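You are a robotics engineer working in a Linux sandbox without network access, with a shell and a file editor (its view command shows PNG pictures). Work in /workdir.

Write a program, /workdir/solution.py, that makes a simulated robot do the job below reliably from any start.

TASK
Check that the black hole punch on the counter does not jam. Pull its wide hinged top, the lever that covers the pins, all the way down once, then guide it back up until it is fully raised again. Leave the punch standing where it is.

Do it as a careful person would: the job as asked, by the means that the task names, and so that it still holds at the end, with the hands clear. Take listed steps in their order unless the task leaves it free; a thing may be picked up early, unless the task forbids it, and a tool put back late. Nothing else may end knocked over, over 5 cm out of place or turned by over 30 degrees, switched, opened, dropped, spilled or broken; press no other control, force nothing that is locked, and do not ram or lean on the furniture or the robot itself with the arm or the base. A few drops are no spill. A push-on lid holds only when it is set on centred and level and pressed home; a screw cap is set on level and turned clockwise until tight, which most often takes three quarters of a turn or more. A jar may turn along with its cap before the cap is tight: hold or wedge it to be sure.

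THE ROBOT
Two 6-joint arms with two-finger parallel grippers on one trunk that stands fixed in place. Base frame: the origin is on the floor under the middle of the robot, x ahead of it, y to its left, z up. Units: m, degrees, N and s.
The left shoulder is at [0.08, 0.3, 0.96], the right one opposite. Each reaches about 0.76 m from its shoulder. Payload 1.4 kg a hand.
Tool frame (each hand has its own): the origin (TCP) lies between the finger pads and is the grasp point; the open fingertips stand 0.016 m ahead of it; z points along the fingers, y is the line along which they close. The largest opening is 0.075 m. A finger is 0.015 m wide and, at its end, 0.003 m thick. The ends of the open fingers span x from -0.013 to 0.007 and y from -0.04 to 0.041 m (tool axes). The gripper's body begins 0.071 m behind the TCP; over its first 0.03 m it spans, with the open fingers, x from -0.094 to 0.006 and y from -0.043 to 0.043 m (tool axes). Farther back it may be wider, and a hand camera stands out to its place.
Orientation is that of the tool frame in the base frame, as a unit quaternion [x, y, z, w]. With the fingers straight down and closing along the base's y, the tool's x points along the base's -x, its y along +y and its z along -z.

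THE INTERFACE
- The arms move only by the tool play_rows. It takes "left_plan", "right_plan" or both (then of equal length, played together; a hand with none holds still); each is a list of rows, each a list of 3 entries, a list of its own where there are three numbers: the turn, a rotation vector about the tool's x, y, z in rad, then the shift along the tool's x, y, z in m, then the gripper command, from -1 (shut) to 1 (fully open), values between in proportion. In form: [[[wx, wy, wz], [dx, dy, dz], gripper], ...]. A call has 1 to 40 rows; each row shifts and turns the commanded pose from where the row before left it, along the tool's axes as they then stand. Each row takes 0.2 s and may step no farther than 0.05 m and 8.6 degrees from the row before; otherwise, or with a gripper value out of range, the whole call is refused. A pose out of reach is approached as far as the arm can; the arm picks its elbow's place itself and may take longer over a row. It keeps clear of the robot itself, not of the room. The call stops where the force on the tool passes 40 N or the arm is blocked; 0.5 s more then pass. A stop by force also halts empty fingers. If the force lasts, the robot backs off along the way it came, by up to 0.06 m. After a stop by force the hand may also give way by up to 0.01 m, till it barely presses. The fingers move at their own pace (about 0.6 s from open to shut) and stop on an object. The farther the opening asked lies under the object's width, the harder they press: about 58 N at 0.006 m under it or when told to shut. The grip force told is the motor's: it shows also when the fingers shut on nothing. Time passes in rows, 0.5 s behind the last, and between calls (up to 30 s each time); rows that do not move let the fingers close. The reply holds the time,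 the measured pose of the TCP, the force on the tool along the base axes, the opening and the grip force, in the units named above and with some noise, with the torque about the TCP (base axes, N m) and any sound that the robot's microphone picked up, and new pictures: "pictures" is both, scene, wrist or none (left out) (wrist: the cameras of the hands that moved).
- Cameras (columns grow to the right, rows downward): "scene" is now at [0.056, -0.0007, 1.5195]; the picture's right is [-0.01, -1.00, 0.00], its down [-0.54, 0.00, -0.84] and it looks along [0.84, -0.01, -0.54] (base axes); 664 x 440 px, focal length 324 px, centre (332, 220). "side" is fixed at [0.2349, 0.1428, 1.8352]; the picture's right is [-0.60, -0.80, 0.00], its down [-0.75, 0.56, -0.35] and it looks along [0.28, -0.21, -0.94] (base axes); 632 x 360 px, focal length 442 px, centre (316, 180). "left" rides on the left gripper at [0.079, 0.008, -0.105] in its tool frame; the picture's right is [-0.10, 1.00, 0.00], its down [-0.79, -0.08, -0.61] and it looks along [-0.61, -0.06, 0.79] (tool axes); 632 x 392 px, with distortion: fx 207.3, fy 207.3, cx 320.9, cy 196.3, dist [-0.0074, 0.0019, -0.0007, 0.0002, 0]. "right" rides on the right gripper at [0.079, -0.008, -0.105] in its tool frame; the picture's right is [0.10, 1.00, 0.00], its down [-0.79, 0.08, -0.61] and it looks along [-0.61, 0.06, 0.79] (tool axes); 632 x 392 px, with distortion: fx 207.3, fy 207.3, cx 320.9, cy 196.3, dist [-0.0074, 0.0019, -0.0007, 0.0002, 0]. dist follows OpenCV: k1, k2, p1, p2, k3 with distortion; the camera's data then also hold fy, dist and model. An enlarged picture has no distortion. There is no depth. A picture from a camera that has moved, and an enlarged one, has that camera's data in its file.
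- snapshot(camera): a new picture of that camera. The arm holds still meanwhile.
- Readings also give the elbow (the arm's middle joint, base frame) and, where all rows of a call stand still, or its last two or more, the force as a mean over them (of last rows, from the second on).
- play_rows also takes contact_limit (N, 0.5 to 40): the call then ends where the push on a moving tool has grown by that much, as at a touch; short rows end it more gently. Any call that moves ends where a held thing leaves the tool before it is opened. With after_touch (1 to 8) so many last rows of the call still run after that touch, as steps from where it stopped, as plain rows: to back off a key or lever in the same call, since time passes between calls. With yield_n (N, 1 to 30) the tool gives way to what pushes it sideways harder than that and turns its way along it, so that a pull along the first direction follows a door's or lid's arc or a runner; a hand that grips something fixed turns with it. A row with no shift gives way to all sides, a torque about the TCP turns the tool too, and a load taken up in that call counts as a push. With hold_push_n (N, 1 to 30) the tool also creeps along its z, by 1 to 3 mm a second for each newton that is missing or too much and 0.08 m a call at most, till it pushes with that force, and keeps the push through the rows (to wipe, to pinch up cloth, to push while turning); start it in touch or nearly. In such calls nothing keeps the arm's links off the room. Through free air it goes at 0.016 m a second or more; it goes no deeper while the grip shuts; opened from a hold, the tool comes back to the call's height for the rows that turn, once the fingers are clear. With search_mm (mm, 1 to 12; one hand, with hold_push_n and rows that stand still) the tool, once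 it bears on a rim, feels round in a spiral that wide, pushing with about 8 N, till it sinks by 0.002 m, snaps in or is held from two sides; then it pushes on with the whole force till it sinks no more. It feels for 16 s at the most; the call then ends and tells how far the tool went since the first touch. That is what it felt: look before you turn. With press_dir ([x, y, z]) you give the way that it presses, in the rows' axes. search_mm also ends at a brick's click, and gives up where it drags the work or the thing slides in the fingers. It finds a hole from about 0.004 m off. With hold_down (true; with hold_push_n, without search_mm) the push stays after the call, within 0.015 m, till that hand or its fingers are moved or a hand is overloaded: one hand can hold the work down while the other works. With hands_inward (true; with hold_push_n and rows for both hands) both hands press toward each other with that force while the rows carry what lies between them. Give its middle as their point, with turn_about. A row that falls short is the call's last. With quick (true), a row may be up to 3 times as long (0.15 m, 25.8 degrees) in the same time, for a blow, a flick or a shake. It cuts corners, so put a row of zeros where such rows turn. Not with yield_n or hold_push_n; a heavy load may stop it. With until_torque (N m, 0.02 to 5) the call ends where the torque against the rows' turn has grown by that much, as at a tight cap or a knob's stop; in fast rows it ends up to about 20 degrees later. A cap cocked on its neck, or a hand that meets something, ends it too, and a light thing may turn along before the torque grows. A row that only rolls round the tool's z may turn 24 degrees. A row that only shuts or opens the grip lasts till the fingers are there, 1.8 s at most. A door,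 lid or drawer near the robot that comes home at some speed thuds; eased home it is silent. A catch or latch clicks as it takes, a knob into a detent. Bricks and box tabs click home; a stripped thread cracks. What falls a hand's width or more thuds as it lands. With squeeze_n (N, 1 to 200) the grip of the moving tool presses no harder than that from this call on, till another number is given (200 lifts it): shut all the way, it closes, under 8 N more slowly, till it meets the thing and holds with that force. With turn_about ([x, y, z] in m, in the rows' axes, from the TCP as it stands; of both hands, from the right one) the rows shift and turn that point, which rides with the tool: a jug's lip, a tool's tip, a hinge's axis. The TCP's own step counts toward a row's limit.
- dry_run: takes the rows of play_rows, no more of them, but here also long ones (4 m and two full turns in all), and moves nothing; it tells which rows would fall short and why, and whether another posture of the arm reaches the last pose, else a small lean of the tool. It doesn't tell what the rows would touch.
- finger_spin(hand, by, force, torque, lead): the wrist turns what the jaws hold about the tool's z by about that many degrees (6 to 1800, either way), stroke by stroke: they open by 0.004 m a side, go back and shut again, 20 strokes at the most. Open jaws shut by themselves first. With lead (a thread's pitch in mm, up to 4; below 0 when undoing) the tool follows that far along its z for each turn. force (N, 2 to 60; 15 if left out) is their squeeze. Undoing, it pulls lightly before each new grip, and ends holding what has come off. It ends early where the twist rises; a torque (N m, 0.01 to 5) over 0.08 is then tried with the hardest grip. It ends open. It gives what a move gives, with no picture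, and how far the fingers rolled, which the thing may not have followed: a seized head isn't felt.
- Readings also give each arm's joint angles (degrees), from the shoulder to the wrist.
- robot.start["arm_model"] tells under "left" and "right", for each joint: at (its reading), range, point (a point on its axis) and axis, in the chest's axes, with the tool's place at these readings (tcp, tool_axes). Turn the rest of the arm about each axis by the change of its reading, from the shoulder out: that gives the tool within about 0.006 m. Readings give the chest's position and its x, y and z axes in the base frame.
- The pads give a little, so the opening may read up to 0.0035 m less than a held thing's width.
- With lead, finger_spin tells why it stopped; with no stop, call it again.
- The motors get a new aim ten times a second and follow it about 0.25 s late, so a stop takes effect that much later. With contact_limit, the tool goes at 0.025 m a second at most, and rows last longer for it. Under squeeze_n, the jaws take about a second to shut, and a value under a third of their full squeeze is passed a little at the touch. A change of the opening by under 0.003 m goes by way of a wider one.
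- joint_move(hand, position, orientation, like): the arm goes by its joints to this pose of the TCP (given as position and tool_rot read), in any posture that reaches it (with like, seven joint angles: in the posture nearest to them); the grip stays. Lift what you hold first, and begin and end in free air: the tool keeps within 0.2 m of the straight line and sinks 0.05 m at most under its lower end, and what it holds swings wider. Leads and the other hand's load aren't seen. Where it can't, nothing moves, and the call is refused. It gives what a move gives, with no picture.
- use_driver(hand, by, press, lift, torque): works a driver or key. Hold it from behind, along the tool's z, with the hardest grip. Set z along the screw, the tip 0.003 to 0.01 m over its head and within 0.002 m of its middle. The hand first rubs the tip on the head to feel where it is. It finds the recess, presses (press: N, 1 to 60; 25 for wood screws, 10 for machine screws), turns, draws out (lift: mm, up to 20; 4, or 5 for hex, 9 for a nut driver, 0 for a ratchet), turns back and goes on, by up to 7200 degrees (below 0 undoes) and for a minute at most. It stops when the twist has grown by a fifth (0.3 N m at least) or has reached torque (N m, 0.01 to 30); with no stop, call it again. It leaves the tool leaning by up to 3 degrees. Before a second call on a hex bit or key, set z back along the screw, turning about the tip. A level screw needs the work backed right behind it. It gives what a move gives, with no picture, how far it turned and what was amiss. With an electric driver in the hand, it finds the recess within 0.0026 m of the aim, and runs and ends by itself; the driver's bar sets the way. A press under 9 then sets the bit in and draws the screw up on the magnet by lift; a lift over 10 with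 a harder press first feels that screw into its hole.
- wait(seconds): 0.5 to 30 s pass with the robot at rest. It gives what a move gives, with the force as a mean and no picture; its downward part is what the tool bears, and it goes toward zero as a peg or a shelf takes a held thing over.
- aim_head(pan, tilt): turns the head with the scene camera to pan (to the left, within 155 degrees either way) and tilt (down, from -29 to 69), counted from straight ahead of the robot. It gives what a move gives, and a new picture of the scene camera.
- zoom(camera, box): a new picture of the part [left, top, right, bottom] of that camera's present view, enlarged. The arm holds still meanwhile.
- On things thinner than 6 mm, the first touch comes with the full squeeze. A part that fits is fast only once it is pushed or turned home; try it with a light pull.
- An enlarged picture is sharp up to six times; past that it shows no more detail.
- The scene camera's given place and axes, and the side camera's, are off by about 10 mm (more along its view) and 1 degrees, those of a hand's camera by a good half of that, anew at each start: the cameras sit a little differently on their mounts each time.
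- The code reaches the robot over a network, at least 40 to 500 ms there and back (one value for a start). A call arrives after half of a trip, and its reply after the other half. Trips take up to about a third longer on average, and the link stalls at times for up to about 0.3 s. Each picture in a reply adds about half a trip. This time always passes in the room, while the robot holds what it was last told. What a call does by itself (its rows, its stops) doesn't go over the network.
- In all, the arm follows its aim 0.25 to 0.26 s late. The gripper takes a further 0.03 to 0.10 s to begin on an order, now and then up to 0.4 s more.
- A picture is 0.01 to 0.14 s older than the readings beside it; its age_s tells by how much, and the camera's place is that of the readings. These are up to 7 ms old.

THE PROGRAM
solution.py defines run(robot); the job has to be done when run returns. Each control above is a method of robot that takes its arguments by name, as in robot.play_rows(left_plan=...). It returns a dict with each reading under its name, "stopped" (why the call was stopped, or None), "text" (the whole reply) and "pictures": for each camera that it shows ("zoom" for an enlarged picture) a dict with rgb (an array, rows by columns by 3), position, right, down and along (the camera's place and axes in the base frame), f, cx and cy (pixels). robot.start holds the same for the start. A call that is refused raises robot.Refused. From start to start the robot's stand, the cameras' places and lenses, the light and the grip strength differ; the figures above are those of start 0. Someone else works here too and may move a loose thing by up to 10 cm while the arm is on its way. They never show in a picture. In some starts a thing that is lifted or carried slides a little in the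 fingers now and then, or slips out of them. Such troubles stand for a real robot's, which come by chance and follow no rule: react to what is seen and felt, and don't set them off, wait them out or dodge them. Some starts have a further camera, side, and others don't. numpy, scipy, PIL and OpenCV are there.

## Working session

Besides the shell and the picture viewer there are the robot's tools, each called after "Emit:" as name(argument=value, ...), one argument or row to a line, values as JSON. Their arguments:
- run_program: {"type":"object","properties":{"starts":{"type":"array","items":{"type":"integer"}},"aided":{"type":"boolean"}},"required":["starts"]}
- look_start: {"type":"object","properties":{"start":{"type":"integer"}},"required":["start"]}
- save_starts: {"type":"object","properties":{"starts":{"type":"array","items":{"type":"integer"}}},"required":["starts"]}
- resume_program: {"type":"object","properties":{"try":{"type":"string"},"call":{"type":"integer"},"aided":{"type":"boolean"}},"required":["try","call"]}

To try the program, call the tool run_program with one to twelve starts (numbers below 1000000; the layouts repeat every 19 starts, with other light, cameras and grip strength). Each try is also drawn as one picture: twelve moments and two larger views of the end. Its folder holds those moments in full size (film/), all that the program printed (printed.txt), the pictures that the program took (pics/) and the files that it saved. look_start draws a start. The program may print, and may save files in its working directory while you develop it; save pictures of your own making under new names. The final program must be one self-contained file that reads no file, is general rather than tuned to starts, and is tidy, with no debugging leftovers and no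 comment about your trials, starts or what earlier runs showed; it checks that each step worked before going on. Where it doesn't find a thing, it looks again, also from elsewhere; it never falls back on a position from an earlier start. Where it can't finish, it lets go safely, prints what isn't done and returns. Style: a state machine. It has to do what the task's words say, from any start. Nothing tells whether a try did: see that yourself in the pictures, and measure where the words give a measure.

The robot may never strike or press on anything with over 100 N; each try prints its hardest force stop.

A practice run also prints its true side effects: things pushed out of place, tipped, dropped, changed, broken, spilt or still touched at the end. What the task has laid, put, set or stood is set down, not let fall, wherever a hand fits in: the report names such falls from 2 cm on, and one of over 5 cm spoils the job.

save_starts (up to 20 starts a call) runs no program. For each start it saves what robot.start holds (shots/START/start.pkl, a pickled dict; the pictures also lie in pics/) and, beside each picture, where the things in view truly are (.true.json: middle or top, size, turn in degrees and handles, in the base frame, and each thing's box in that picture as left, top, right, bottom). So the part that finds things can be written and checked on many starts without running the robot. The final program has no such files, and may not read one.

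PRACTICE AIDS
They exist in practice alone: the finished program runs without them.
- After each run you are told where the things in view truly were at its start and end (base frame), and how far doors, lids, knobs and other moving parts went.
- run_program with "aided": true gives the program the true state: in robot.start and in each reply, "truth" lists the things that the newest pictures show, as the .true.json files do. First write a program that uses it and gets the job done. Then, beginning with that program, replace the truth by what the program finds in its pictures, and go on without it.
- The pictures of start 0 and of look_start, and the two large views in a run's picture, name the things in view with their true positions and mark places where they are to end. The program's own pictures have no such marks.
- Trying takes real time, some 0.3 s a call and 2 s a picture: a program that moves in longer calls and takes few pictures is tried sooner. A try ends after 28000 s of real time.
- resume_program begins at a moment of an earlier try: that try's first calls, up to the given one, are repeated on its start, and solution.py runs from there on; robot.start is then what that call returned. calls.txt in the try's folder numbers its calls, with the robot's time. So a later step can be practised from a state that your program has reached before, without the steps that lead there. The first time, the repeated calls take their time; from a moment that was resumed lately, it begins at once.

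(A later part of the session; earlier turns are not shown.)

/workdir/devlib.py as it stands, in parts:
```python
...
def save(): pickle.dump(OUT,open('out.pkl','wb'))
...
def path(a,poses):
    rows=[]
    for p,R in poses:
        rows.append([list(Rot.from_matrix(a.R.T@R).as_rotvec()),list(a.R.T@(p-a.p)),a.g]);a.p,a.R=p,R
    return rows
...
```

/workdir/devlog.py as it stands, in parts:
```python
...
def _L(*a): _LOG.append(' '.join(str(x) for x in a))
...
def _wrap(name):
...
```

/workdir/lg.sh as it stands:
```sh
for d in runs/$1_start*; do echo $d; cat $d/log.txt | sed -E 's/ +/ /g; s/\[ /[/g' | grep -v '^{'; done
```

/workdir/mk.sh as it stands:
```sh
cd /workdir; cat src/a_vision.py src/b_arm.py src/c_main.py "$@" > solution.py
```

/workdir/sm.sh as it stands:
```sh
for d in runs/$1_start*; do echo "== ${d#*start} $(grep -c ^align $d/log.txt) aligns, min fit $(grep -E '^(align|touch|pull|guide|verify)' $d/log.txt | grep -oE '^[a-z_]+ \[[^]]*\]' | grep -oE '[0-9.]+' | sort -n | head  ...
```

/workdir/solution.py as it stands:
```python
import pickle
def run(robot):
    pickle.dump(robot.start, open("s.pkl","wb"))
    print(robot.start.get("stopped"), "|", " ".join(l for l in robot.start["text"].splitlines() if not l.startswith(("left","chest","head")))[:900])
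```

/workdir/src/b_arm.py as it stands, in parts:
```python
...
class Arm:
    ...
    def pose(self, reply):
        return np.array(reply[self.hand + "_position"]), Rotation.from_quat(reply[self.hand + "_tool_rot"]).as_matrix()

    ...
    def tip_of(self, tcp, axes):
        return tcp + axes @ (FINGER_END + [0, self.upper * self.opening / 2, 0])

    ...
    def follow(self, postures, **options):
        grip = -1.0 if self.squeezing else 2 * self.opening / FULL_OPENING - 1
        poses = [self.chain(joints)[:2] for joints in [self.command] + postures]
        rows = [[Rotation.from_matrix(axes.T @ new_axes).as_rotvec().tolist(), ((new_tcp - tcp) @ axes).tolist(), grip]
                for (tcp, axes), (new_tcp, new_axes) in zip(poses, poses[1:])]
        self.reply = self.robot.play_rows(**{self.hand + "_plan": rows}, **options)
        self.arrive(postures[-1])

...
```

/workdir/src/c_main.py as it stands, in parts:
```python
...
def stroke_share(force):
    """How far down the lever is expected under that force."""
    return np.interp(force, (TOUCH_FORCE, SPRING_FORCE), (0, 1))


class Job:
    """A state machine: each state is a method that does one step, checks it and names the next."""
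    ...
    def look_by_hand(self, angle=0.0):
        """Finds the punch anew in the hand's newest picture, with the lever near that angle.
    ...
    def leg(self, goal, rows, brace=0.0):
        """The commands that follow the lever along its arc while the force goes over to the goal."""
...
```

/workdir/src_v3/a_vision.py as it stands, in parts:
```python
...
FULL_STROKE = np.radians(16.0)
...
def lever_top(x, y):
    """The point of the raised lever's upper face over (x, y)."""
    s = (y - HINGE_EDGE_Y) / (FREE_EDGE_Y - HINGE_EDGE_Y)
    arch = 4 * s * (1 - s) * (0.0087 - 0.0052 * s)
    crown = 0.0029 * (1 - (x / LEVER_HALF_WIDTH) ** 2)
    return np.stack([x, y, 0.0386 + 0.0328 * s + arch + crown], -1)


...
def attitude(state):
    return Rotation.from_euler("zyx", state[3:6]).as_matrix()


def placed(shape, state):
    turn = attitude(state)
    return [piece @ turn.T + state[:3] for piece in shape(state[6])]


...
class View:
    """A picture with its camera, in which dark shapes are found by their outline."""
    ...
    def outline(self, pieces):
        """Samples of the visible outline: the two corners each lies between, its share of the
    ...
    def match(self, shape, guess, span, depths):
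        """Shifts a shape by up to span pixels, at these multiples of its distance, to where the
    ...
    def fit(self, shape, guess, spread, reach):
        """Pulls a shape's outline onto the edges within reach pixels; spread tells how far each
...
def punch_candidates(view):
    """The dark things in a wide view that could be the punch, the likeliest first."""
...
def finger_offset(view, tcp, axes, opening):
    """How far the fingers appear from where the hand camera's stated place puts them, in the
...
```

View /workdir/my/z.png

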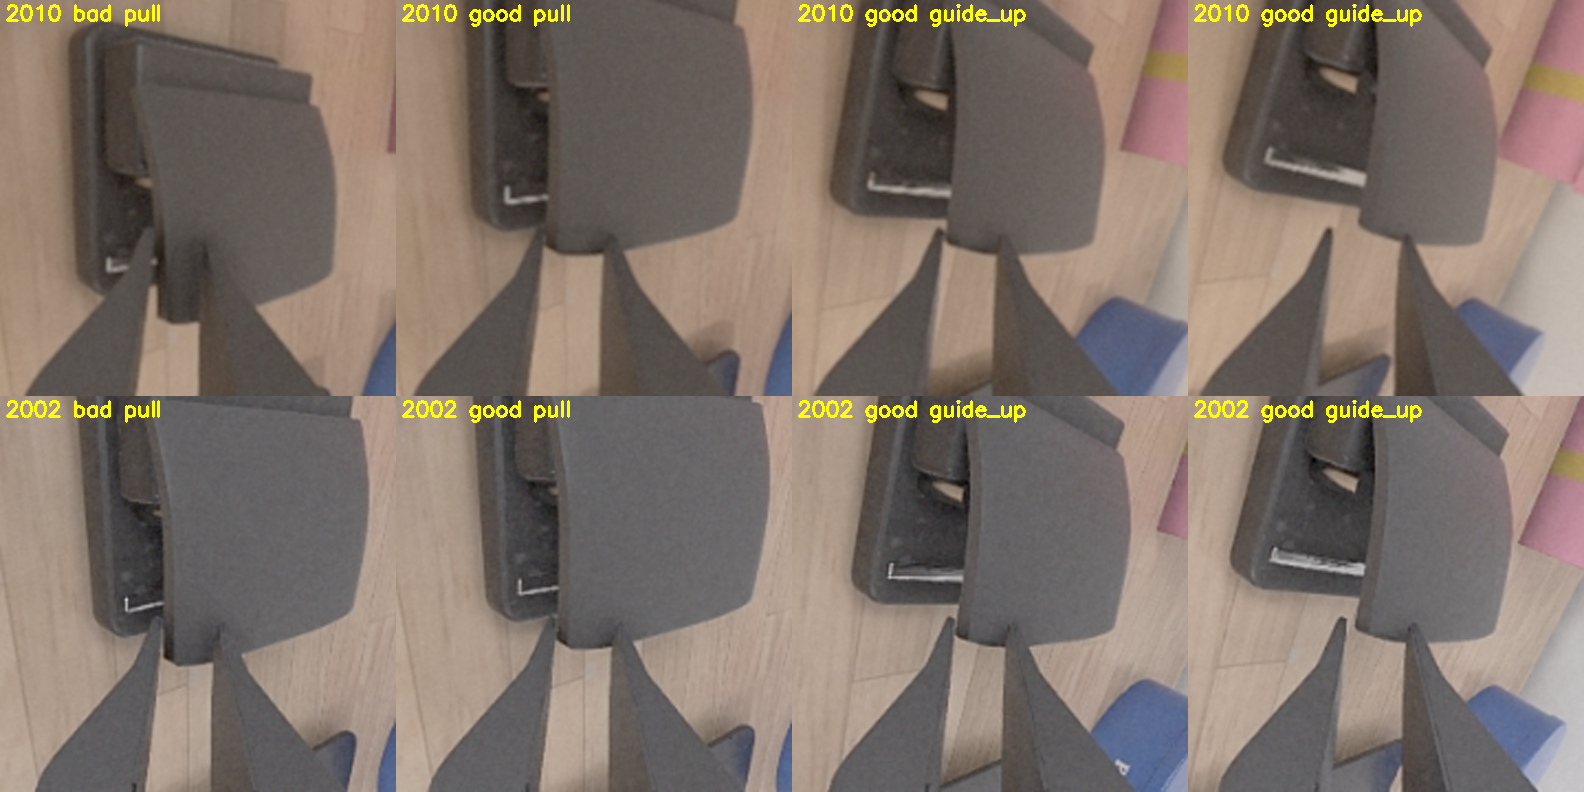

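```bash
cd /workdir && bash mk.sh && cp solution.py my/sol.py && ls runs/036_start2010/pics | xargs; cat runs/036_start2010/pics/009_right.json | head -c 900; cat > my/replay.py <<'EOF'
"""Replays a try's hand pictures through look_by_hand."""
import sys, json, glob, types, pickle, numpy as np, cv2
from PIL import Image
sys.path.insert(0,'/workdir/my')
import sol as S
from scipy.spatial.transform import Rotation
np.set_printoptions(precision=1,suppress=True,linewidth=200)
st0=pickle.load(open('/workdir/shots/1/start.pkl','rb'))
def pic(f):
    j=json.load(open(f[:-4]+'.json')); j['rgb']=np.array(Image.open(f).convert('RGB')); return j
p0=st0['pictures']['right']; A0=Rotation.from_quat(st0['right_tool_rot']).as_matrix()
CAM=np.array([p0[n] for n in('right','down','along')])@A0; OFF=(np.array(p0['position'])-st0['right_position'])@A0
def reply(f,width):
    p=pic(f); C=np.array([p[n] for n in('right','down','along')]); A=Rotation.from_matrix(C.T@CAM)
    return {'pictures':{'right':p},'right_tool_rot':A.as_quat(),'right_position':np.array(p['position'])-A.apply(OFF),'right_width':width}
def setup(d):
    job=S.Job(types.SimpleNamespace(start=st0)); a=job.arm=job.arms[0]
    r=reply(d+'/pics/000_right.png',0.075)
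    job.offsets['right']=S.finger_offset(S.View(r['pictures']['right']),*a.pose(r),0.075)
    g=S.punch_candidates(S.View(pic(d+'/pics/000_scene.png')))[0][1]
    v=S.View(pic(d+'/pics/002_zoom.png')); _,s=v.match(S.punch_shape,g,80,(0.92,0.96,1,1.04,1.08)); _,s=v.fit(S.punch_shape,s,[.05,.05,.05,.2,.01,.01,.01],10)
    job.punch=s; job.level=Rotation.from_rotvec(s[3]*S.UP).as_matrix(); job.spot=S.lever_top(*S.GRIP_SPOT); a.opening=0.04
    return job
def overlay(job,t):
    a=job.arm; p=a.reply['pictures']['right']; v=S.View(p); v.origin-=a.pose(a.reply)[1]@job.offsets['right']
    im=cv2.resize((255*(p['rgb']/255.)**0.6).astype(np.uint8),None,fx=2,fy=2,interpolation=cv2.INTER_CUBIC)
    for q in v.outline(S.placed(S.punch_shape,job.punch))[2]: cv2.circle(im,tuple(np.round(2*q+.5).astype(int)),1,(0,255,0),-1)
    im=im[40:500,440:860].copy(); cv2.putText(im,t,(5,20),0,0.7,(255,255,0),2); return im
if __name__=='__main__':
    rows=[]
    for d in sys.argv[1:]:
        d='/workdir/runs/'+d; job=setup(d); print(d,1000*job.offsets['right'],1000*job.punch[:3]); ims=[]
        for f in sorted(glob.glob(d+'/pics/*_right.png'))[1:5]:
            job.arm.reply=reply(f,0.04); w=job.look_by_hand()
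            print(f[-13:],1000*job.arm.reply['right_position'],None if w is None else -1000*w,1000*job.punch[:3],np.degrees(job.punch[3:])); ims.append(overlay(job,f[-13:-10]))
        rows.append(np.hstack(ims))
    Image.fromarray(np.vstack(rows)).save('/workdir/my/z.png')
EOF
python my/replay.py 036_start2010 037_start2010
```

```text
000_left.json 000_left.png 000_right.json 000_right.png 000_scene.json 000_scene.png 000_side.json 000_side.png 001_scene.json 001_scene.png 002_zoom.json 002_zoom.png 005_right.json 005_right.png 007_right.json 007_right.png 008_right.json 008_right.png 009_right.json 009_right.png 013_right.json 013_right.png 015_right.json 015_right.png 016_right.json 016_right.png 019_right.json 019_right.png 022_right.json 022_right.png
{"position": [0.523, 0.0257, 1.0275], "right": [0.6314, 0.3468, 0.6936], "down": [-0.0698, -0.8654, 0.4962], "along": [0.7723, -0.3617, -0.5222], "f": 207.3, "cx": 320.9, "cy": 196.3, "fy": 207.3, "dist": [-0.0074, 0.0019, -0.0007, 0.0002, 0], "model": "radial", "age_s": 0.071}/workdir/runs/036_start2010 [-5.1  0.9  6.8] [675.7  18.4 905.8]
005_right.png [ 590.3  -37.9 1057.1] [-33.8 -19.9 101. ] [671.9  16.2 878.6] [-2.   5.5 -3.   1.6]
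007_right.png [624.2 -19.4 992.9] [-0.7 -0.3 36.5] [678.1  20.3 882.5] [-1.9  5.7 -2.7  0.6]
008_right.png [624.7 -18.  976.3] [-0.   2.3 21.6] [679.5  20.9 881.6] [-1.8  5.5 -2.2  0. ]
009_right.png [623.6 -20.4 958.3] [-1.2  2.3  4.3] [680.9  19.7 880.6] [-1.5  5.7 -1.8 -0.2]
/workdir/runs/037_start2010 [-5.1  0.9  6.8] [675.7  18.3 905.8]
005_right.png [ 589.   -38.6 1054.7] [-34.6 -21.5  97.3] [672.   16.3 879.1] [-2.1  5.5 -3.3  1.9]
007_right.png [624.6 -18.3 995.8] [-1.2  1.9 39.7] [678.4  20.6 882.4] [-1.6  5.7 -2.1  0. ]
008_right.png [625.9 -16.9 978.2] [ 1.   3.5 22.7] [679.4  20.2 882.1] [-1.9  5.6 -2.5  0.3]
009_right.png [623.8 -19.9 966.7] [-1.6  3.4 11.2] [681.1  18.7 881.8] [-1.8  5.6 -1.9 -0.3]
```

View /workdir/my/z.png

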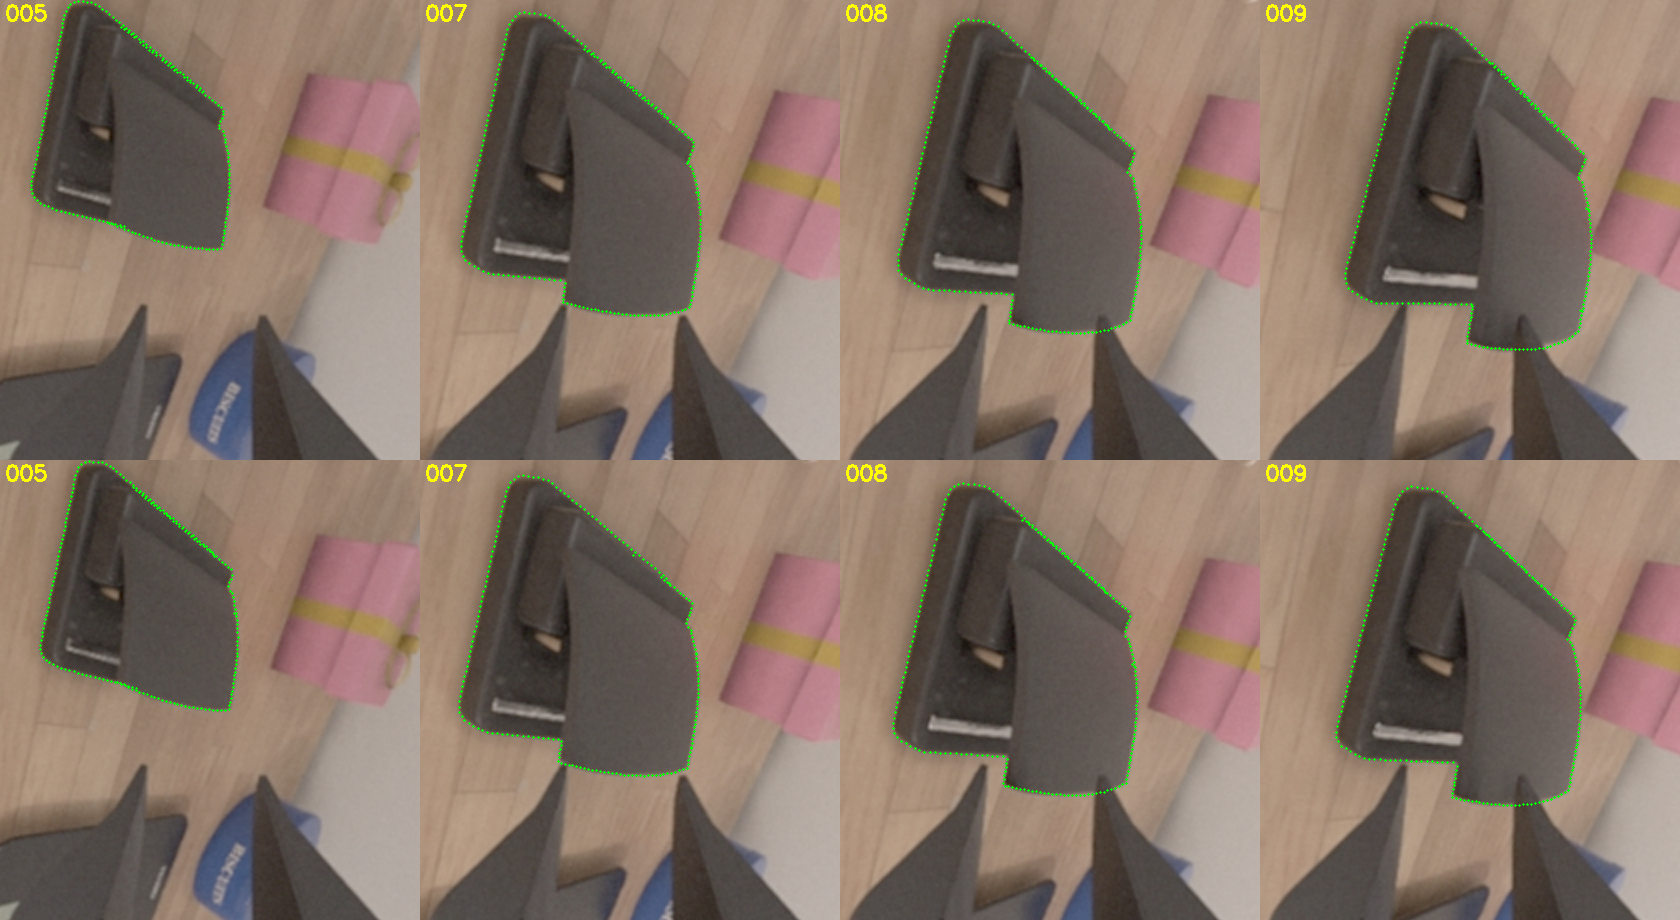

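```bash
cd /workdir && grep -H '!!' runs/*/log.txt | cut -c1-200; python - <<'EOF'
import glob,re
rows=[]
for f in sorted(glob.glob('/workdir/runs/0[23]*/log.txt')):
    t=open(f).read()
    m=re.findall(r'tilt \[\s*(\S+)\s+(\S+)\s+(\S+?)\s*\] dz (\S+)',t)
    p=re.findall(r'^pull .*?seen (\S+) (\S*) F(\S+) Fm (\S+) ex (\S+) pos (\S+)',t,re.M)
    z=re.search(r'zoom \S+ \[\s*(\S+)',t)
    if m and z and float(z.group(1))>700:
        rows.append((float(m[-1][3]),f.split('/')[-2],m[-1][1],p[:1],'BLOCK' if 'lock' in t else ''))
for r in sorted(rows):
    if r[0]<0: print(*r)
EOF
```

```text
runs/026_start1027/log.txt:!! guide_up Stopped stopped in row 14 (right hand): the held thing left the tool; the commanded pose
runs/027_start1020/log.txt:!! guide_up Stopped stopped in row 24 (right hand): the held thing left the tool; the commanded pose
runs/027_start13/log.txt:!! guide_up Stopped stopped in row 16 (right hand): the held thing left the tool; the commanded pose
runs/029_start1020/log.txt:!! guide_up Stopped stopped in row 9 (right hand): the held thing left the tool; the commanded pose 
runs/029_start13/log.txt:!! pull Stopped stopped in row 7 (right hand): the held thing left the tool; the commanded pose 
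runs/030_start10/log.txt:!! pull Stopped stopped in row 20 (right hand): the arm was blocked; the commanded pose is now t
runs/030_start10/log.txt:!! verify Unfinished the punch has not stayed in its place
runs/032_start0/log.txt:!! align Stopped stopped in row 8 (left hand): the arm was blocked (hand on something outside); t
runs/032_start3/log.txt:!! choose_hand Unfinished neither hand reaches the lever
-17.0 025_start10 3.5 [] 
-17.0 026_start1020 2.2 [] 
-17.0 027_start10 3.5 [] 
-17.0 027_start1020 2.2 [] 
-17.0 027_start13 2.5 [] 
-17.0 028_start10 3.5 [] 
-17.0 028_start1020 2.2 [] 
-17.0 028_start13 2.5 [] 
-17.0 029_start10 3.5 [] 
-17.0 029_start1020 2.2 [] 
-17.0 029_start13 2.5 [] 
-17.0 030_start10 3.5 [] BLOCK
-17.0 030_start1020 2.2 [] 
-17.0 030_start13 2.3 [] 
-17.0 031_start10 3.5 [('15.3', '15.9', '10.4', '11.2', '46', '91')] 
-17.0 031_start13 2.3 [('15.6', '16.0', '10.6', '15.6', '30', '92')] 
-17.0 033_start10 3.5 [('11.7', '12.0', '8.8', '11.0', '42', '86')] 
-17.0 033_start13 2.4 [('14.9', '15.3', '9.1', '11.7', '39', '85')] 
-17.0 034_start10 3.5 [('13.4', '14.5', '10.0', '11.3', '43', '88')] 
-17.0 034_start13 2.4 [('17.2', '16.0', '10.1', '13.1', '34', '87')] 
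-17.0 035_start10 3.5 [('15.8', '15.6', '10.0', '11.2', '42', '87')] 
-17.0 035_start1020 2.2 [('13.3', '14.5', '10.0', '12.5', '37', '87')] 
-17.0 035_start13 2.5 [('15.4', '15.3', '10.1', '12.3', '39', '89')] 
-16.0 026_start1017 3.4 [] 
-16.0 027_start1017 3.5 [] 
-16.0 031_start1017 3.4 [('15.8', '16.0', '10.6', '14.3', '33', '91')] 
-13.0 026_start1023 3.7 [] 
-13.0 028_start1023 3.8 [] 
-13.0 029_start1023 3.7 [] 
-13.0 030_start1023 3.8 [] 
-13.0 030_start16 4.1 [] 
-13.0 031_start1023 3.7 [('15.3', '15.3', '10.6', '15.0', '33', '92')] 
-13.0 031_start16 4. [('16.2', '16.0', '10.6', '15.8', '25', '89')] 
-13.0 033_start1023 3.7 [('14.3', '13.4', '9.3', '12.6', '37', '88')] 
-13.0 034_start1023 3.8 [('15.9', '15.5', '10.3', '11.5', '43', '89')] 
-13.0 034_start16 4.1 [('16.9', '15.8', '10.3', '17.4', '17', '86')] 
-12.0 027_start1023 3.8 [] 
-12.0 027_start16 4. [] 
-12.0 028_start16 4. [] 
-12.0 029_start16 4. [] 
-11.0 037_start2011 3.6 [('14.1', '14.7', '10.3', '11.7', '40', '86')] 
```

```bash
cd /workdir && cat runs/030_start10/log.txt | cut -c1-250; grep -n -A22 "def steady_force\|def pull" runs/030_start10/solution.py | cut -c1-170 | head -70; grep -nE "^(LAG|FORWARD|PULL|HOLD|BRACE|STROKE|GRIP_SPOT)" runs/030_start10/solution.py runs/031_start10/solution.py | cut -c1-150; bash sm.sh 030 | cut -c1-330
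```

```text
zoom 0.99 [724.9  29.7 923.5] [ 0.6 -0.2 -0.7 -0.2] from [726.5  26.1 920.2]
align [0.98] [-30.8  -7.9 114.6] seen -0.1 -0.0  
align [0.99] [ 0.4  4.5 35.7] seen -0.2 -0.0  
align [0.98] [ 1.9  0.3 16.6] seen -0.2 -0.0  
x -39.0
touch [0.9] [0.4 0.5 5.1] seen -0.3 -0.0 right q [21 61 33 40 90 89] tilt [-0.5  3.5 -0.8] dz -17 
grip w 0.0179
!! pull Stopped stopped in row 20 (right hand): the arm was blocked; the commanded pose is now t
verify [0.94] [-17.1 -28.9  29.6] seen -0.0 -0.0 moved [18.  10.5 -1. ] 
!! verify Unfinished the punch has not stayed in its place
cpu 2.3
504:    def steady_force(self):
505-        """The greatest force with which a move can end without the arm counting as blocked. The
506-        punch stands level, so its seeming lean tells how far the hand's pitch is misread."""
507-        joints = self.on_lever(1.0)
508-        lean = Rotation.from_matrix(attitude(self.punch) @ self.level.T).as_rotvec() @ self.arm.chain(joints)[3][1]
509-        return (LAG_ALLOWED - LAG_PER_RADIAN * lean) / self.arm.strain(joints)
510-
511-    def let_go(self):
512-        """Takes the load off, opens the fingers and draws them out, back and up."""
513-        arm = self.arm
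514-        if self.force > TOUCH_FORCE:
515-            self.stroke((0.0, 20))
516-        self.force, arm.squeezing, arm.opening = 0.0, False, APPROACH_OPENING
517-        arm.glide(arm.command, rows=1)
518-        self.aim = self.over(arm.tip_at(arm.joints), NEAR) - 0.03 * arm.pose(arm.reply)[1][:, 2]
519-        arm.glide(arm.posture(self.aim), rows=8, pictures="wrist")
520-
521-    def draw_back(self):
522-        self.arm.glide(READY, rows=14)
523-        self.arm.pin()
524-
525-    # ---- states
526-
--
628:    def pull(self):
629-        """Pulls the lever down onto its stop. It is there if it is heard to arrive, or if it is seen
630-        at the end of its stroke both before and after a harder pull."""
631-        seen_down = 0
632-        for force in PULL_FORCES:
633-            steady = min(force, self.steady_force())
634-            angle = self.stroke((force, 12), (force, 4), (steady, 1 + int(force - steady)))
635-            heard = "thud" in self.arm.reply["text"] and (angle is None or angle > THUD_FROM)
636-            seen_down += angle is not None and angle > DOWN_FROM
637-            if heard or seen_down == 2:
638-                self.pulled = True
639-                return self.guide_up
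640-        raise Unfinished("the lever doesn't go all the way down; it may be jammed")
641-
642-    def guide_up(self):
643-        """Lets the lever rise slowly between the fingers, and lifts it lightly if it stays behind.
644-        Half way the grip is eased, as it would squeeze the unloaded corner out."""
645-        self.stroke(((TOUCH_FORCE + SPRING_FORCE) / 2, 10))
646-        self.arm.squeezing, self.arm.opening = False, self.arm.width + GRIP_PLAY
647-        for force, rows in ((0.0, 14), (-1.0, 3), (-2.0, 3)):
648-            angle = self.stroke((force, rows), (force, 2))
649-            if angle is not None and angle < UP_TO:
650-                break
runs/030_start10/solution.py:266:FORWARD_SHARE = 0.7
runs/030_start10/solution.py:267:LAG_ALLOWED = 0.046      # a move that ends farther from its command may count as blocked;
runs/030_start10/solution.py:268:LAG_PER_NEWTON = 0.004   # under load it may lag more,
runs/030_start10/solution.py:269:LAG_PER_RADIAN = 0.115   # and less where the hand truly points higher than it reads
runs/030_start10/solution.py:390:GRIP_SPOT = np.array([-0.039, -0.034])  # upper fingertip on the lever, near a corner of its free edge
runs/030_start10/solution.py:401:PULL_FORCES = (13.0, 16.0, 20.0)        # tried in turn until the lever is down
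runs/030_start10/solution.py:402:STROKE_ROLL = np.radians(24)            # keeps the upper pad on the lever's very edge
runs/030_start10/solution.py:403:STROKE_PITCH = np.radians(8)            # the fingers get steeper as their tips sink
runs/031_start10/solution.py:266:FORWARD_SHARE = 0.7
runs/031_start10/solution.py:267:LAG_ALLOWED = 0.046      # a move that ends farther from its command may count as blocked;
runs/031_start10/solution.py:268:LAG_PER_NEWTON = 0.004   # under load it may lag more,
runs/031_start10/solution.py:269:LAG_PER_RADIAN = 0.115   # and less where the hand truly points higher than it reads
runs/031_start10/solution.py:390:GRIP_SPOT = np.array([-0.039, -0.035])  # upper fingertip on the lever, near a corner of its free edge
runs/031_start10/solution.py:401:PULL_FORCES = (13.0, 16.0, 20.0)        # tried in turn until the lever is down
runs/031_start10/solution.py:402:STROKE_ROLL = np.radians(24)            # keeps the upper pad on the lever's very edge
runs/031_start10/solution.py:403:STROKE_PITCH = np.radians(8)            # the fingers get steeper as their tips sink
== 1 3 aligns, min fit 0.94, zoom 1.0
x -35.0 touch [-3.1 1. 6.2] seen -0.3 -0.0  tilt [0.4 -4.7 0.8] dz 19  touch [0.1 2.5 5.8] seen -0.3 -0.0  tilt [0.3 -4.7 0.9] dz 19  grip w 0.0209 pull seen 15.4 16.0 F12.2 Fm 13.7 pos 109 w 0.0238 THUD slip [-0.7 3.1]  guide_up seen 3.8 3.9  w 0.0194 slip [-5.3 5.5]  guide_up seen -0.1 -0.0  w 0.023 slip [-2.4 -0. ] 
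== 10 3 aligns, min fit 0.9, zoom 0.99
x -39.0 touch [0.4 0.5 5.1] seen -0.3 -0.0  tilt [-0.5 3.5 -0.8] dz -17  grip w 0.0179 !! pull Stopped stopped in row 20 (right hand): the arm was blocked; the commanded pose is now t !! verify Unfinished the punch has not stayed in its place
== 1008 3 aligns, min fit 0.96, zoom 1.0
x -35.0 touch [-1.4 4.6 5. ] seen -0.2 0.0  tilt [0.9 -4.1 0.7] dz 20  touch [0.9 0. 3.7] seen 1.2 1.1  tilt [0.7 -4.1 0.2] dz 20  grip w 0.0197 pull seen 15.6 16.0 F12.2 Fm 13.8 pos 108 w 0.0197 THUD slip [-5.1 0.9]  guide_up seen 7.1 6.9  w 0.0174 slip [-6.5 2.7]  guide_up seen 0.7 -0.0  w 0.0209 slip [-5.3 -1.3] 
== 1020 2 aligns, min fit 0.74, zoom 1.0
x -39.0 touch [-1.1 -1.2 5.9] seen -0.2 -0.0  tilt [1.1 2.2 -3. ] dz -17  grip w 0.0168 pull seen 17.4 16.0 F10.2 Fm 16.6 pos 85 w 0.018 THUD slip [-2.2 0.4]  guide_up seen 5.6 5.6  w 0.016 slip [-4.7 3.8]  guide_up seen -0.2 -0.0  w 0.0198 slip [-3.9 3. ] 
== 1023 3 aligns, min fit 0.92, zoom 1.0
x -38.8 touch [0.3 0.3 4.5] seen -0.3 -0.0  tilt [-1.8 3.8 1.8] dz -13  grip w 0.018 pull seen 15.9 14.9 F10.0 Fm 12.2 pos 87 w 0.0209 THUD slip [2.7 1.4]  guide_up seen 4.9 4.9  w 0.0179 slip [-0.9 6. ]  guide_up seen -0.2 -0.0  w 0.0211 slip [-2. -0.7] 
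== 13 3 aligns, min fit 0.96, zoom 1.0
x -39.0 touch [2.2 -1.4 5.2] seen 0.1 0.1  tilt [0.2 2.3 -3. ] dz -17  grip w 0.0179 pull seen 15.2 15.6 F9.8 Fm 13.1 pos 84 w 0.0205 THUD slip [-0.5 2.2]  guide_up seen 4.3 4.3  w 0.0179 slip [-2.3 6.6]  guide_up seen -0.2 -0.0  w 0.021 slip [-4.1 1.2] 
== 16 3 aligns, min fit 0.92, zoom 1.0
x -39.0 touch [0.2 -0.1 4.2] seen -0.2 -0.0  tilt [-1.5 4.1 2.3] dz -13  grip w 0.018 pull seen 15.9 14.7 F9.9 Fm 9.6 pos 85 w 0.0205 THUD slip [2. 0.5]  guide_up seen 3.8 3.6  w 0.018 slip [-1.2 5. ]  guide_up seen -0.1 -0.0  w 0.021 slip [-2.1 -0.7] 
```

```bash
cd /workdir && ls runs/020_start10; cat runs/020_start10/*.txt | cut -c1-300 | tail -22; cat > hook3.py <<'EOF'

def _stroke(self,*legs,**o):
    self.arm.follow([c for leg in legs for c in self.leg(*leg)], pictures="wrist",**o)
    _L('T',self.arm.reply['time'],self.arm.reply['right_ft_force'],[l for l in self.arm.reply['text'].splitlines() if not l.startswith(('left','right_','chest','head','time'))])
    return None if self.look_by_hand(stroke_share(self.force) * FULL_STROKE) is None else self.punch[6]
def _pull(self):
    _stroke(self,(13.0,12),(13.0,2),yield_n=30)
    self.pulled=True
    return self.guide_up
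Job.pull=_pull;_wrap('pull')
EOF
bash mk.sh devlog.py hook3.py
```

```text
calls.txt
film
film.png
log.txt
out.pkl
pics
printed.txt
solution.py
1 4.8 s play_rows
2 5.6 s joint_move
3 9.8 s play_rows
4 12.1 s play_rows
5 14.4 s play_rows
6 16.7 s play_rows
7 19.1 s play_rows
8 21.4 s play_rows
9 23.5 s play_rows
10 26.1 s play_rows
11 28.8 s play_rows
{'w': 0.04, 'tip': [0, 0.02, 0.016], 'e': 40, 'j6': 90, 'j7': 90, 'spot': (-0.044, -0.044), 'lim': 0.9, 'mu': 1.0, 'Fs': (2, 5, 7, 9, 11, 13, 14, 15, 8, 0), 'hp': 0.8, 'hd': True}
touch s0.94 lev -0.0 seen -0.2 on [-1.5  0.3  3.6] h 3.8 dq [-0.1  0.9  1.1  1.5  0.3 -0.2] [0.72, 0.03]    0.04
[20.6 56.5 39.5 39.1 90.1 89.8] tilt [-0.7  3.4 -1.1] dz -17.728187416989893
    23.5 [0.8, 0.5, 6.1] None  | , tilt: [6.1, 26.1]
F5 0.4 s0.92 lev 4.4 seen 4.1 on [1.1 2.5 3.1] h 3.7 dq [-0.1  3.  -0.6  7.4  0.9 -0.8] [0.72, 0.03]    0.0403
    26.1 [3.4, 1.8, 1.8] stopped in row 7 (right hand): the arm was blocked (hand on something outside); the commanded pose is now the measured one  | , tilt: [6.1, 26.1] stops so far: 1 stopped in row 7 (right hand): the arm was blocked (hand on something outside); the commanded pose is now the mea
F7 2.6 s0.95 lev -0.0 seen -0.3 on [15.5  2.2  4.5] h 3.9 dq [-0.2  3.   0.8 12.   1.8 -1.2] [0.72, 0.03]   STOP 0.04
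up    s0.96 lev -0.0 seen -0.3 on [-39.9 -20.9  14.6] h 13.4 dq [ 0.2 -2.1  1.3 -2.5 -0.6  0.2] [0.72, 0.03]    0.04
```

Emit:
run_program(
  starts=[10,2011],
  aided=true,
)

```text
start 10: the program ran to its end; ended at 43 s after 16 calls; force stops 0; side effects: none; picture: runs/040_start10/film.png
truly, at the start (base frame, m): hole punch lever middle [0.72, 0.02, 0.968], turned to -0.0 degrees (shut 0.0, open 16.0); kitchen scale tare button middle [0.672, -0.275, 0.929], slid to -0.0 (shut 0.0, open 0.002); marker pen middle [0.698, 0.38, 0.919], turned -20.0 degrees; button middle [0.698, -0.5, 0.912], turned 0.0 degrees; kitchen scale middle [0.758, -0.22, 0.919], turned -90.0 degrees; hole punch middle [0.72, 0.03, 0.929], turned 0.0 degrees; wire handle middle [0.82, 0.228, 0.935], turned to 0.0 degrees (shut 0.0, open 155.0); clip jaw middle [0.834, 0.246, 0.935], turned to -0.0 degrees (shut 0.0, open 38.0)
truly, at the end (base frame, m): hole punch lever middle [0.735, 0.025, 0.968], turned to -0.0 degrees (shut 0.0, open 16.0); kitchen scale tare button middle [0.672, -0.275, 0.929], slid to -0.0 (shut 0.0, open 0.002); marker pen middle [0.698, 0.38, 0.919], turned -20.0 degrees; kitchen scale middle [0.758, -0.22, 0.919], turned -90.0 degrees; button middle [0.698, -0.5, 0.912], turned 0.0 degrees; hole punch middle [0.737, 0.035, 0.929], turned -9.0 degrees; wire handle middle [0.82, 0.228, 0.935], turned to 0.0 degrees (shut 0.0, open 155.0); clip jaw middle [0.834, 0.246, 0.935], turned to -0.0 degrees (shut 0.0, open 38.0)
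truly, parts that move: hole punch lever turns from 0 (shut) to 16 (open) degrees: -0 at the start, -0 to 0.7 on the way, -0 at the end; kitchen scale tare button slides from 0 (shut) to 2 (open) mm: -0 at the start, -0 to -0 on the way, -0 at the end; wire handle turns from 0 (shut) to 155 (open) degrees: 0 at the start, 0 to 0 on the way, 0 at the end; clip jaw turns from 0 (shut) to 38 (open) degrees: -0 at the start, -0 to -0 on the way, -0 at the end; wire handle turns from 0 (shut) to 155 (open) degrees: 0 at the start, 0 to 0 on the way, 0 at the end; wire handle turns from 0 (shut) to 155 (open) degrees: 0 at the start, 0 to 0 on the way, 0 at the end
Not finished: the lever is up again, but its spring raised it the last of the way. Not done: guiding it all the way back up.

start 2011: the program ran to its end; ended at 45 s after 16 calls; force stops 0; side effects: none; picture: runs/040_start2011/film.png
truly, at the start (base frame, m): hole punch lever middle [0.72, 0.02, 0.968], turned to -0.0 degrees (shut 0.0, open 16.0); kitchen scale tare button middle [0.672, -0.275, 0.929], slid to -0.0 (shut 0.0, open 0.002); marker pen middle [0.698, 0.38, 0.919], turned -20.0 degrees; button middle [0.698, -0.5, 0.912], turned 0.0 degrees; kitchen scale middle [0.758, -0.22, 0.919], turned -90.0 degrees; hole punch middle [0.72, 0.03, 0.929], turned 0.0 degrees; wire handle middle [0.82, 0.228, 0.935], turned to 0.0 degrees (shut 0.0, open 155.0); clip jaw middle [0.834, 0.246, 0.935], turned to -0.0 degrees (shut 0.0, open 38.0)
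truly, at the end (base frame, m): hole punch lever middle [0.729, 0.023, 0.968], turned to -0.0 degrees (shut 0.0, open 16.0); kitchen scale tare button middle [0.672, -0.275, 0.929], slid to -0.0 (shut 0.0, open 0.002); marker pen middle [0.698, 0.38, 0.919], turned -20.0 degrees; button middle [0.698, -0.5, 0.912], turned 0.0 degrees; kitchen scale middle [0.758, -0.22, 0.919], turned -90.0 degrees; hole punch middle [0.73, 0.034, 0.929], turned -2.0 degrees; wire handle middle [0.82, 0.228, 0.935], turned to 0.0 degrees (shut 0.0, open 155.0); clip jaw middle [0.834, 0.246, 0.935], turned to -0.0 degrees (shut 0.0, open 38.0)
truly, parts that move: hole punch lever turns from 0 (shut) to 16 (open) degrees: -0 at the start, -0 to 4.3 on the way, -0 at the end; kitchen scale tare button slides from 0 (shut) to 2 (open) mm: -0 at the start, -0 to -0 on the way, -0 at the end; wire handle turns from 0 (shut) to 155 (open) degrees: 0 at the start, 0 to 0 on the way, 0 at the end; clip jaw turns from 0 (shut) to 38 (open) degrees: -0 at the start, -0 to -0 on the way, -0 at the end; wire handle turns from 0 (shut) to 155 (open) degrees: 0 at the start, 0 to 0 on the way, 0 at the end; wire handle turns from 0 (shut) to 155 (open) degrees: 0 at the start, 0 to 0 on the way, 0 at the end
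Not finished: the lever is up again, but its spring raised it the last of the way. Not done: guiding it all the way back up.
```

```bash
cd /workdir && bash lg.sh 040 | cut -c1-420 | grep -v ^align
```

```text
runs/040_start10
zoom 0.99 [724.9 29.8 923.4] [0.5 -0.3 -0.6 -0.4] from [726.5 26.1 920.2]
x -39.0
touch [0.9] [-0.2 2.4 5.1] seen -0.4 0.0 right q [21 60 33 40 90 89] tilt [-0.5 3.5 -0.7] dz -17 
grip w 0.0179
!! pull Stopped stopped in row 14 (right hand): the arm was blocked; the commanded pose is now t
verify [0.9] [-19.5 -27.7 21.8] seen -0.0 -0.0 moved [17.1 4.3 -0.7] 
!! verify Unfinished the lever is up again, but its spring raised it the last of the way
cpu 2.7
runs/040_start2011
zoom 1.0 [732.2 37.7 889. ] [-0.1 0.4 0.4 0.2] from [739.3 36.2 887.9]
x -39.0
touch [0.96] [1.3 -1.3 3.2] seen -0.1 -0.0 right q [20 60 33 41 90 90] tilt [-1.5 3.6 1.6] dz -12 
grip w 0.0178
!! pull Stopped stopped in row 14 (right hand): the arm was blocked; the commanded pose is now t
verify [0.99] [-15.6 -24.7 30.8] seen -0.2 -0.0 moved [9.7 3.2 0. ] 
!! verify Unfinished the lever is up again, but its spring raised it the last of the way
cpu 2.6
```

```bash
cd /workdir && python - <<'EOF'
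import sys,glob,pickle,types,numpy as np
sys.path.insert(0,'/workdir/my'); import sol as S
np.set_printoptions(precision=1,suppress=True,linewidth=220)
st0=pickle.load(open('/workdir/shots/1/start.pkl','rb'))
a=S.Arm(types.SimpleNamespace(start=st0),'right')
spot=S.lever_top(*S.GRIP_SPOT)
for d in sorted(glob.glob('runs/03[457]_*')):
    o=pickle.load(open(d+'/out.pkl','rb')); out=[]
    for t,r in o:
        if t not in('touch','pull','guide_up'): continue
        p=r['fit'][1]; a.opening=r['right_width']; tip=a.tip_of(*a.pose(r))
        s=tip+(spot-(tip-p[:3])@S.attitude(p))
        th=[x for x in r['truth'] if x['name']=='hole punch'][0]; y=np.radians(th.get('turn',th.get('turned',0)))
        tr=np.array(th['middle'][:2])+np.array([[np.cos(y),-np.sin(y)],[np.sin(y),np.cos(y)]])@spot[:2]
        if t=='touch': s0,t0,out=s,tr,[]
        else: out.append(f'{t[:2]} seen {1000*(s-s0)} true {1000*(tr-t0)}')
    print(d[5:],*out)
EOF
```

```text
Traceback (most recent call last):
  File "<stdin>", line 14, in <module>
KeyError: 'middle'
```

```bash
cd /workdir && cat > my/creep.py <<'EOF'
import sys,glob,pickle,types,numpy as np
sys.path.insert(0,'/workdir/my'); import sol as S
np.set_printoptions(precision=0,suppress=True,linewidth=220)
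st0=pickle.load(open('/workdir/shots/1/start.pkl','rb'))
a=S.Arm(types.SimpleNamespace(start=st0),'right')
spot=S.lever_top(*S.GRIP_SPOT)
first=True
for d in sorted(glob.glob('runs/03[457]_*')):
    o=pickle.load(open(d+'/out.pkl','rb')); out=[]
    for t,r in o:
        if t not in('touch','pull','guide_up'): continue
        p=r['fit'][1]; a.opening=r['right_width']; tip=a.tip_of(*a.pose(r))
        s=tip+(spot-(tip-p[:3])@S.attitude(p))
        th=[x for x in r['truth'] if x['name']=='hole punch'][0]
        if first: print(th); first=False
        pos=[v for k,v in th.items() if isinstance(v,(list,tuple)) and len(v)==3][0]
        y=np.radians([v for k,v in th.items() if 'turn' in k or 'yaw' in k][0])
        tr=np.array(pos[:2])+np.array([[np.cos(y),-np.sin(y)],[np.sin(y),np.cos(y)]])@spot[:2]
        if t=='touch': s0,t0,out=s,tr,[]
        else: out.append(f'{t[:2]} seen {np.round(1000*(s-s0)).astype(int)} true {np.round(1000*(tr-t0)).astype(int)}')
    print(d[5:],*out)
EOF
python my/creep.py
```

```text
{'name': 'hole punch', 'centre': [0.72, 0.03, 0.929], 'size': [0.115, 0.105, 0.038], 'yaw': 0.0, 'tilt': 0, 'foot_top_z': [0.91, 0.948]}
034_start1 pu seen [ 4  6 -6] true [3 7] gu seen [ 4  5 -2] true [3 7] gu seen [4 6 2] true [3 7]
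034_start10 pu seen [ 3  8 -4] true [ 4 12] gu seen [ 4 10 -1] true [ 4 12] gu seen [ 4 11  1] true [ 4 13]
034_start1023 pu seen [ 2  6 -3] true [4 8] gu seen [ 4  7 -1] true [4 8] gu seen [5 8 1] true [4 8]
034_start13 pu seen [ 4  4 -2] true [5 7] gu seen [ 7  3 -1] true [5 7] gu seen [6 8 2] true [5 8]
034_start16 pu seen [ 0  3 -3] true [1 5] gu seen [ 3  3 -1] true [1 5] gu seen [2 5 1] true [2 5]
034_start2 pu seen [ 8 11 -4] true [ 9 16] gu seen [ 9 13  0] true [ 9 14] gu seen [ 6 15  1] true [ 9 15]
034_start4 pu seen [ 2  7 -4] true [2 9] gu seen [ 2  8 -1] true [2 9] gu seen [2 9 1] true [3 9]
035_start1 pu seen [ 2  7 -4] true [2 6] gu seen [ 3  5 -1] true [2 6] gu seen [3 6 2] true [3 7]
035_start10 pu seen [ 4  6 -3] true [6 6] gu seen [6 6 1] true [6 6] gu seen [6 7 1] true [6 6]
035_start1020 pu seen [ 6  3 -4] true [6 9] gu seen [ 7  5 -1] true [7 9] gu seen [7 7 0] true [7 9]
035_start1027 pu seen [ 0  3 -4] true [1 1] gu seen [1 2 0] true [1 1] gu seen [3 1 3] true [1 1]
035_start13 pu seen [ 5  6 -3] true [6 9] gu seen [ 7  5 -1] true [6 9] gu seen [ 7 10  1] true [ 6 10]
035_start2 pu seen [ 0  1 -2] true [2 3] gu seen [2 3 0] true [2 3] gu seen [2 7 1] true [3 4]
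035_start4 pu seen [ 3  6 -5] true [4 6] gu seen [ 4  5 -1] true [4 7] gu seen [3 8 2] true [4 7]
037_start2002 pu seen [ 2  1 -7] true [1 3] gu seen [2 4 0] true [2 3] gu seen [2 5 1] true [3 4]
037_start2006 pu seen [ 1  0 -4] true [0 2] gu seen [ 2  0 -2] true [1 3] gu seen [2 2 1] true [1 3]
037_start2010 pu seen [3 6 0] true [6 8] gu seen [5 7 0] true [7 8] gu seen [ 5 10  1] true [7 8]
037_start2011 pu seen [ 3  0 -4] true [3 3] gu seen [ 5  1 -1] true [3 3] gu seen [3 5 1] true [3 3]
```

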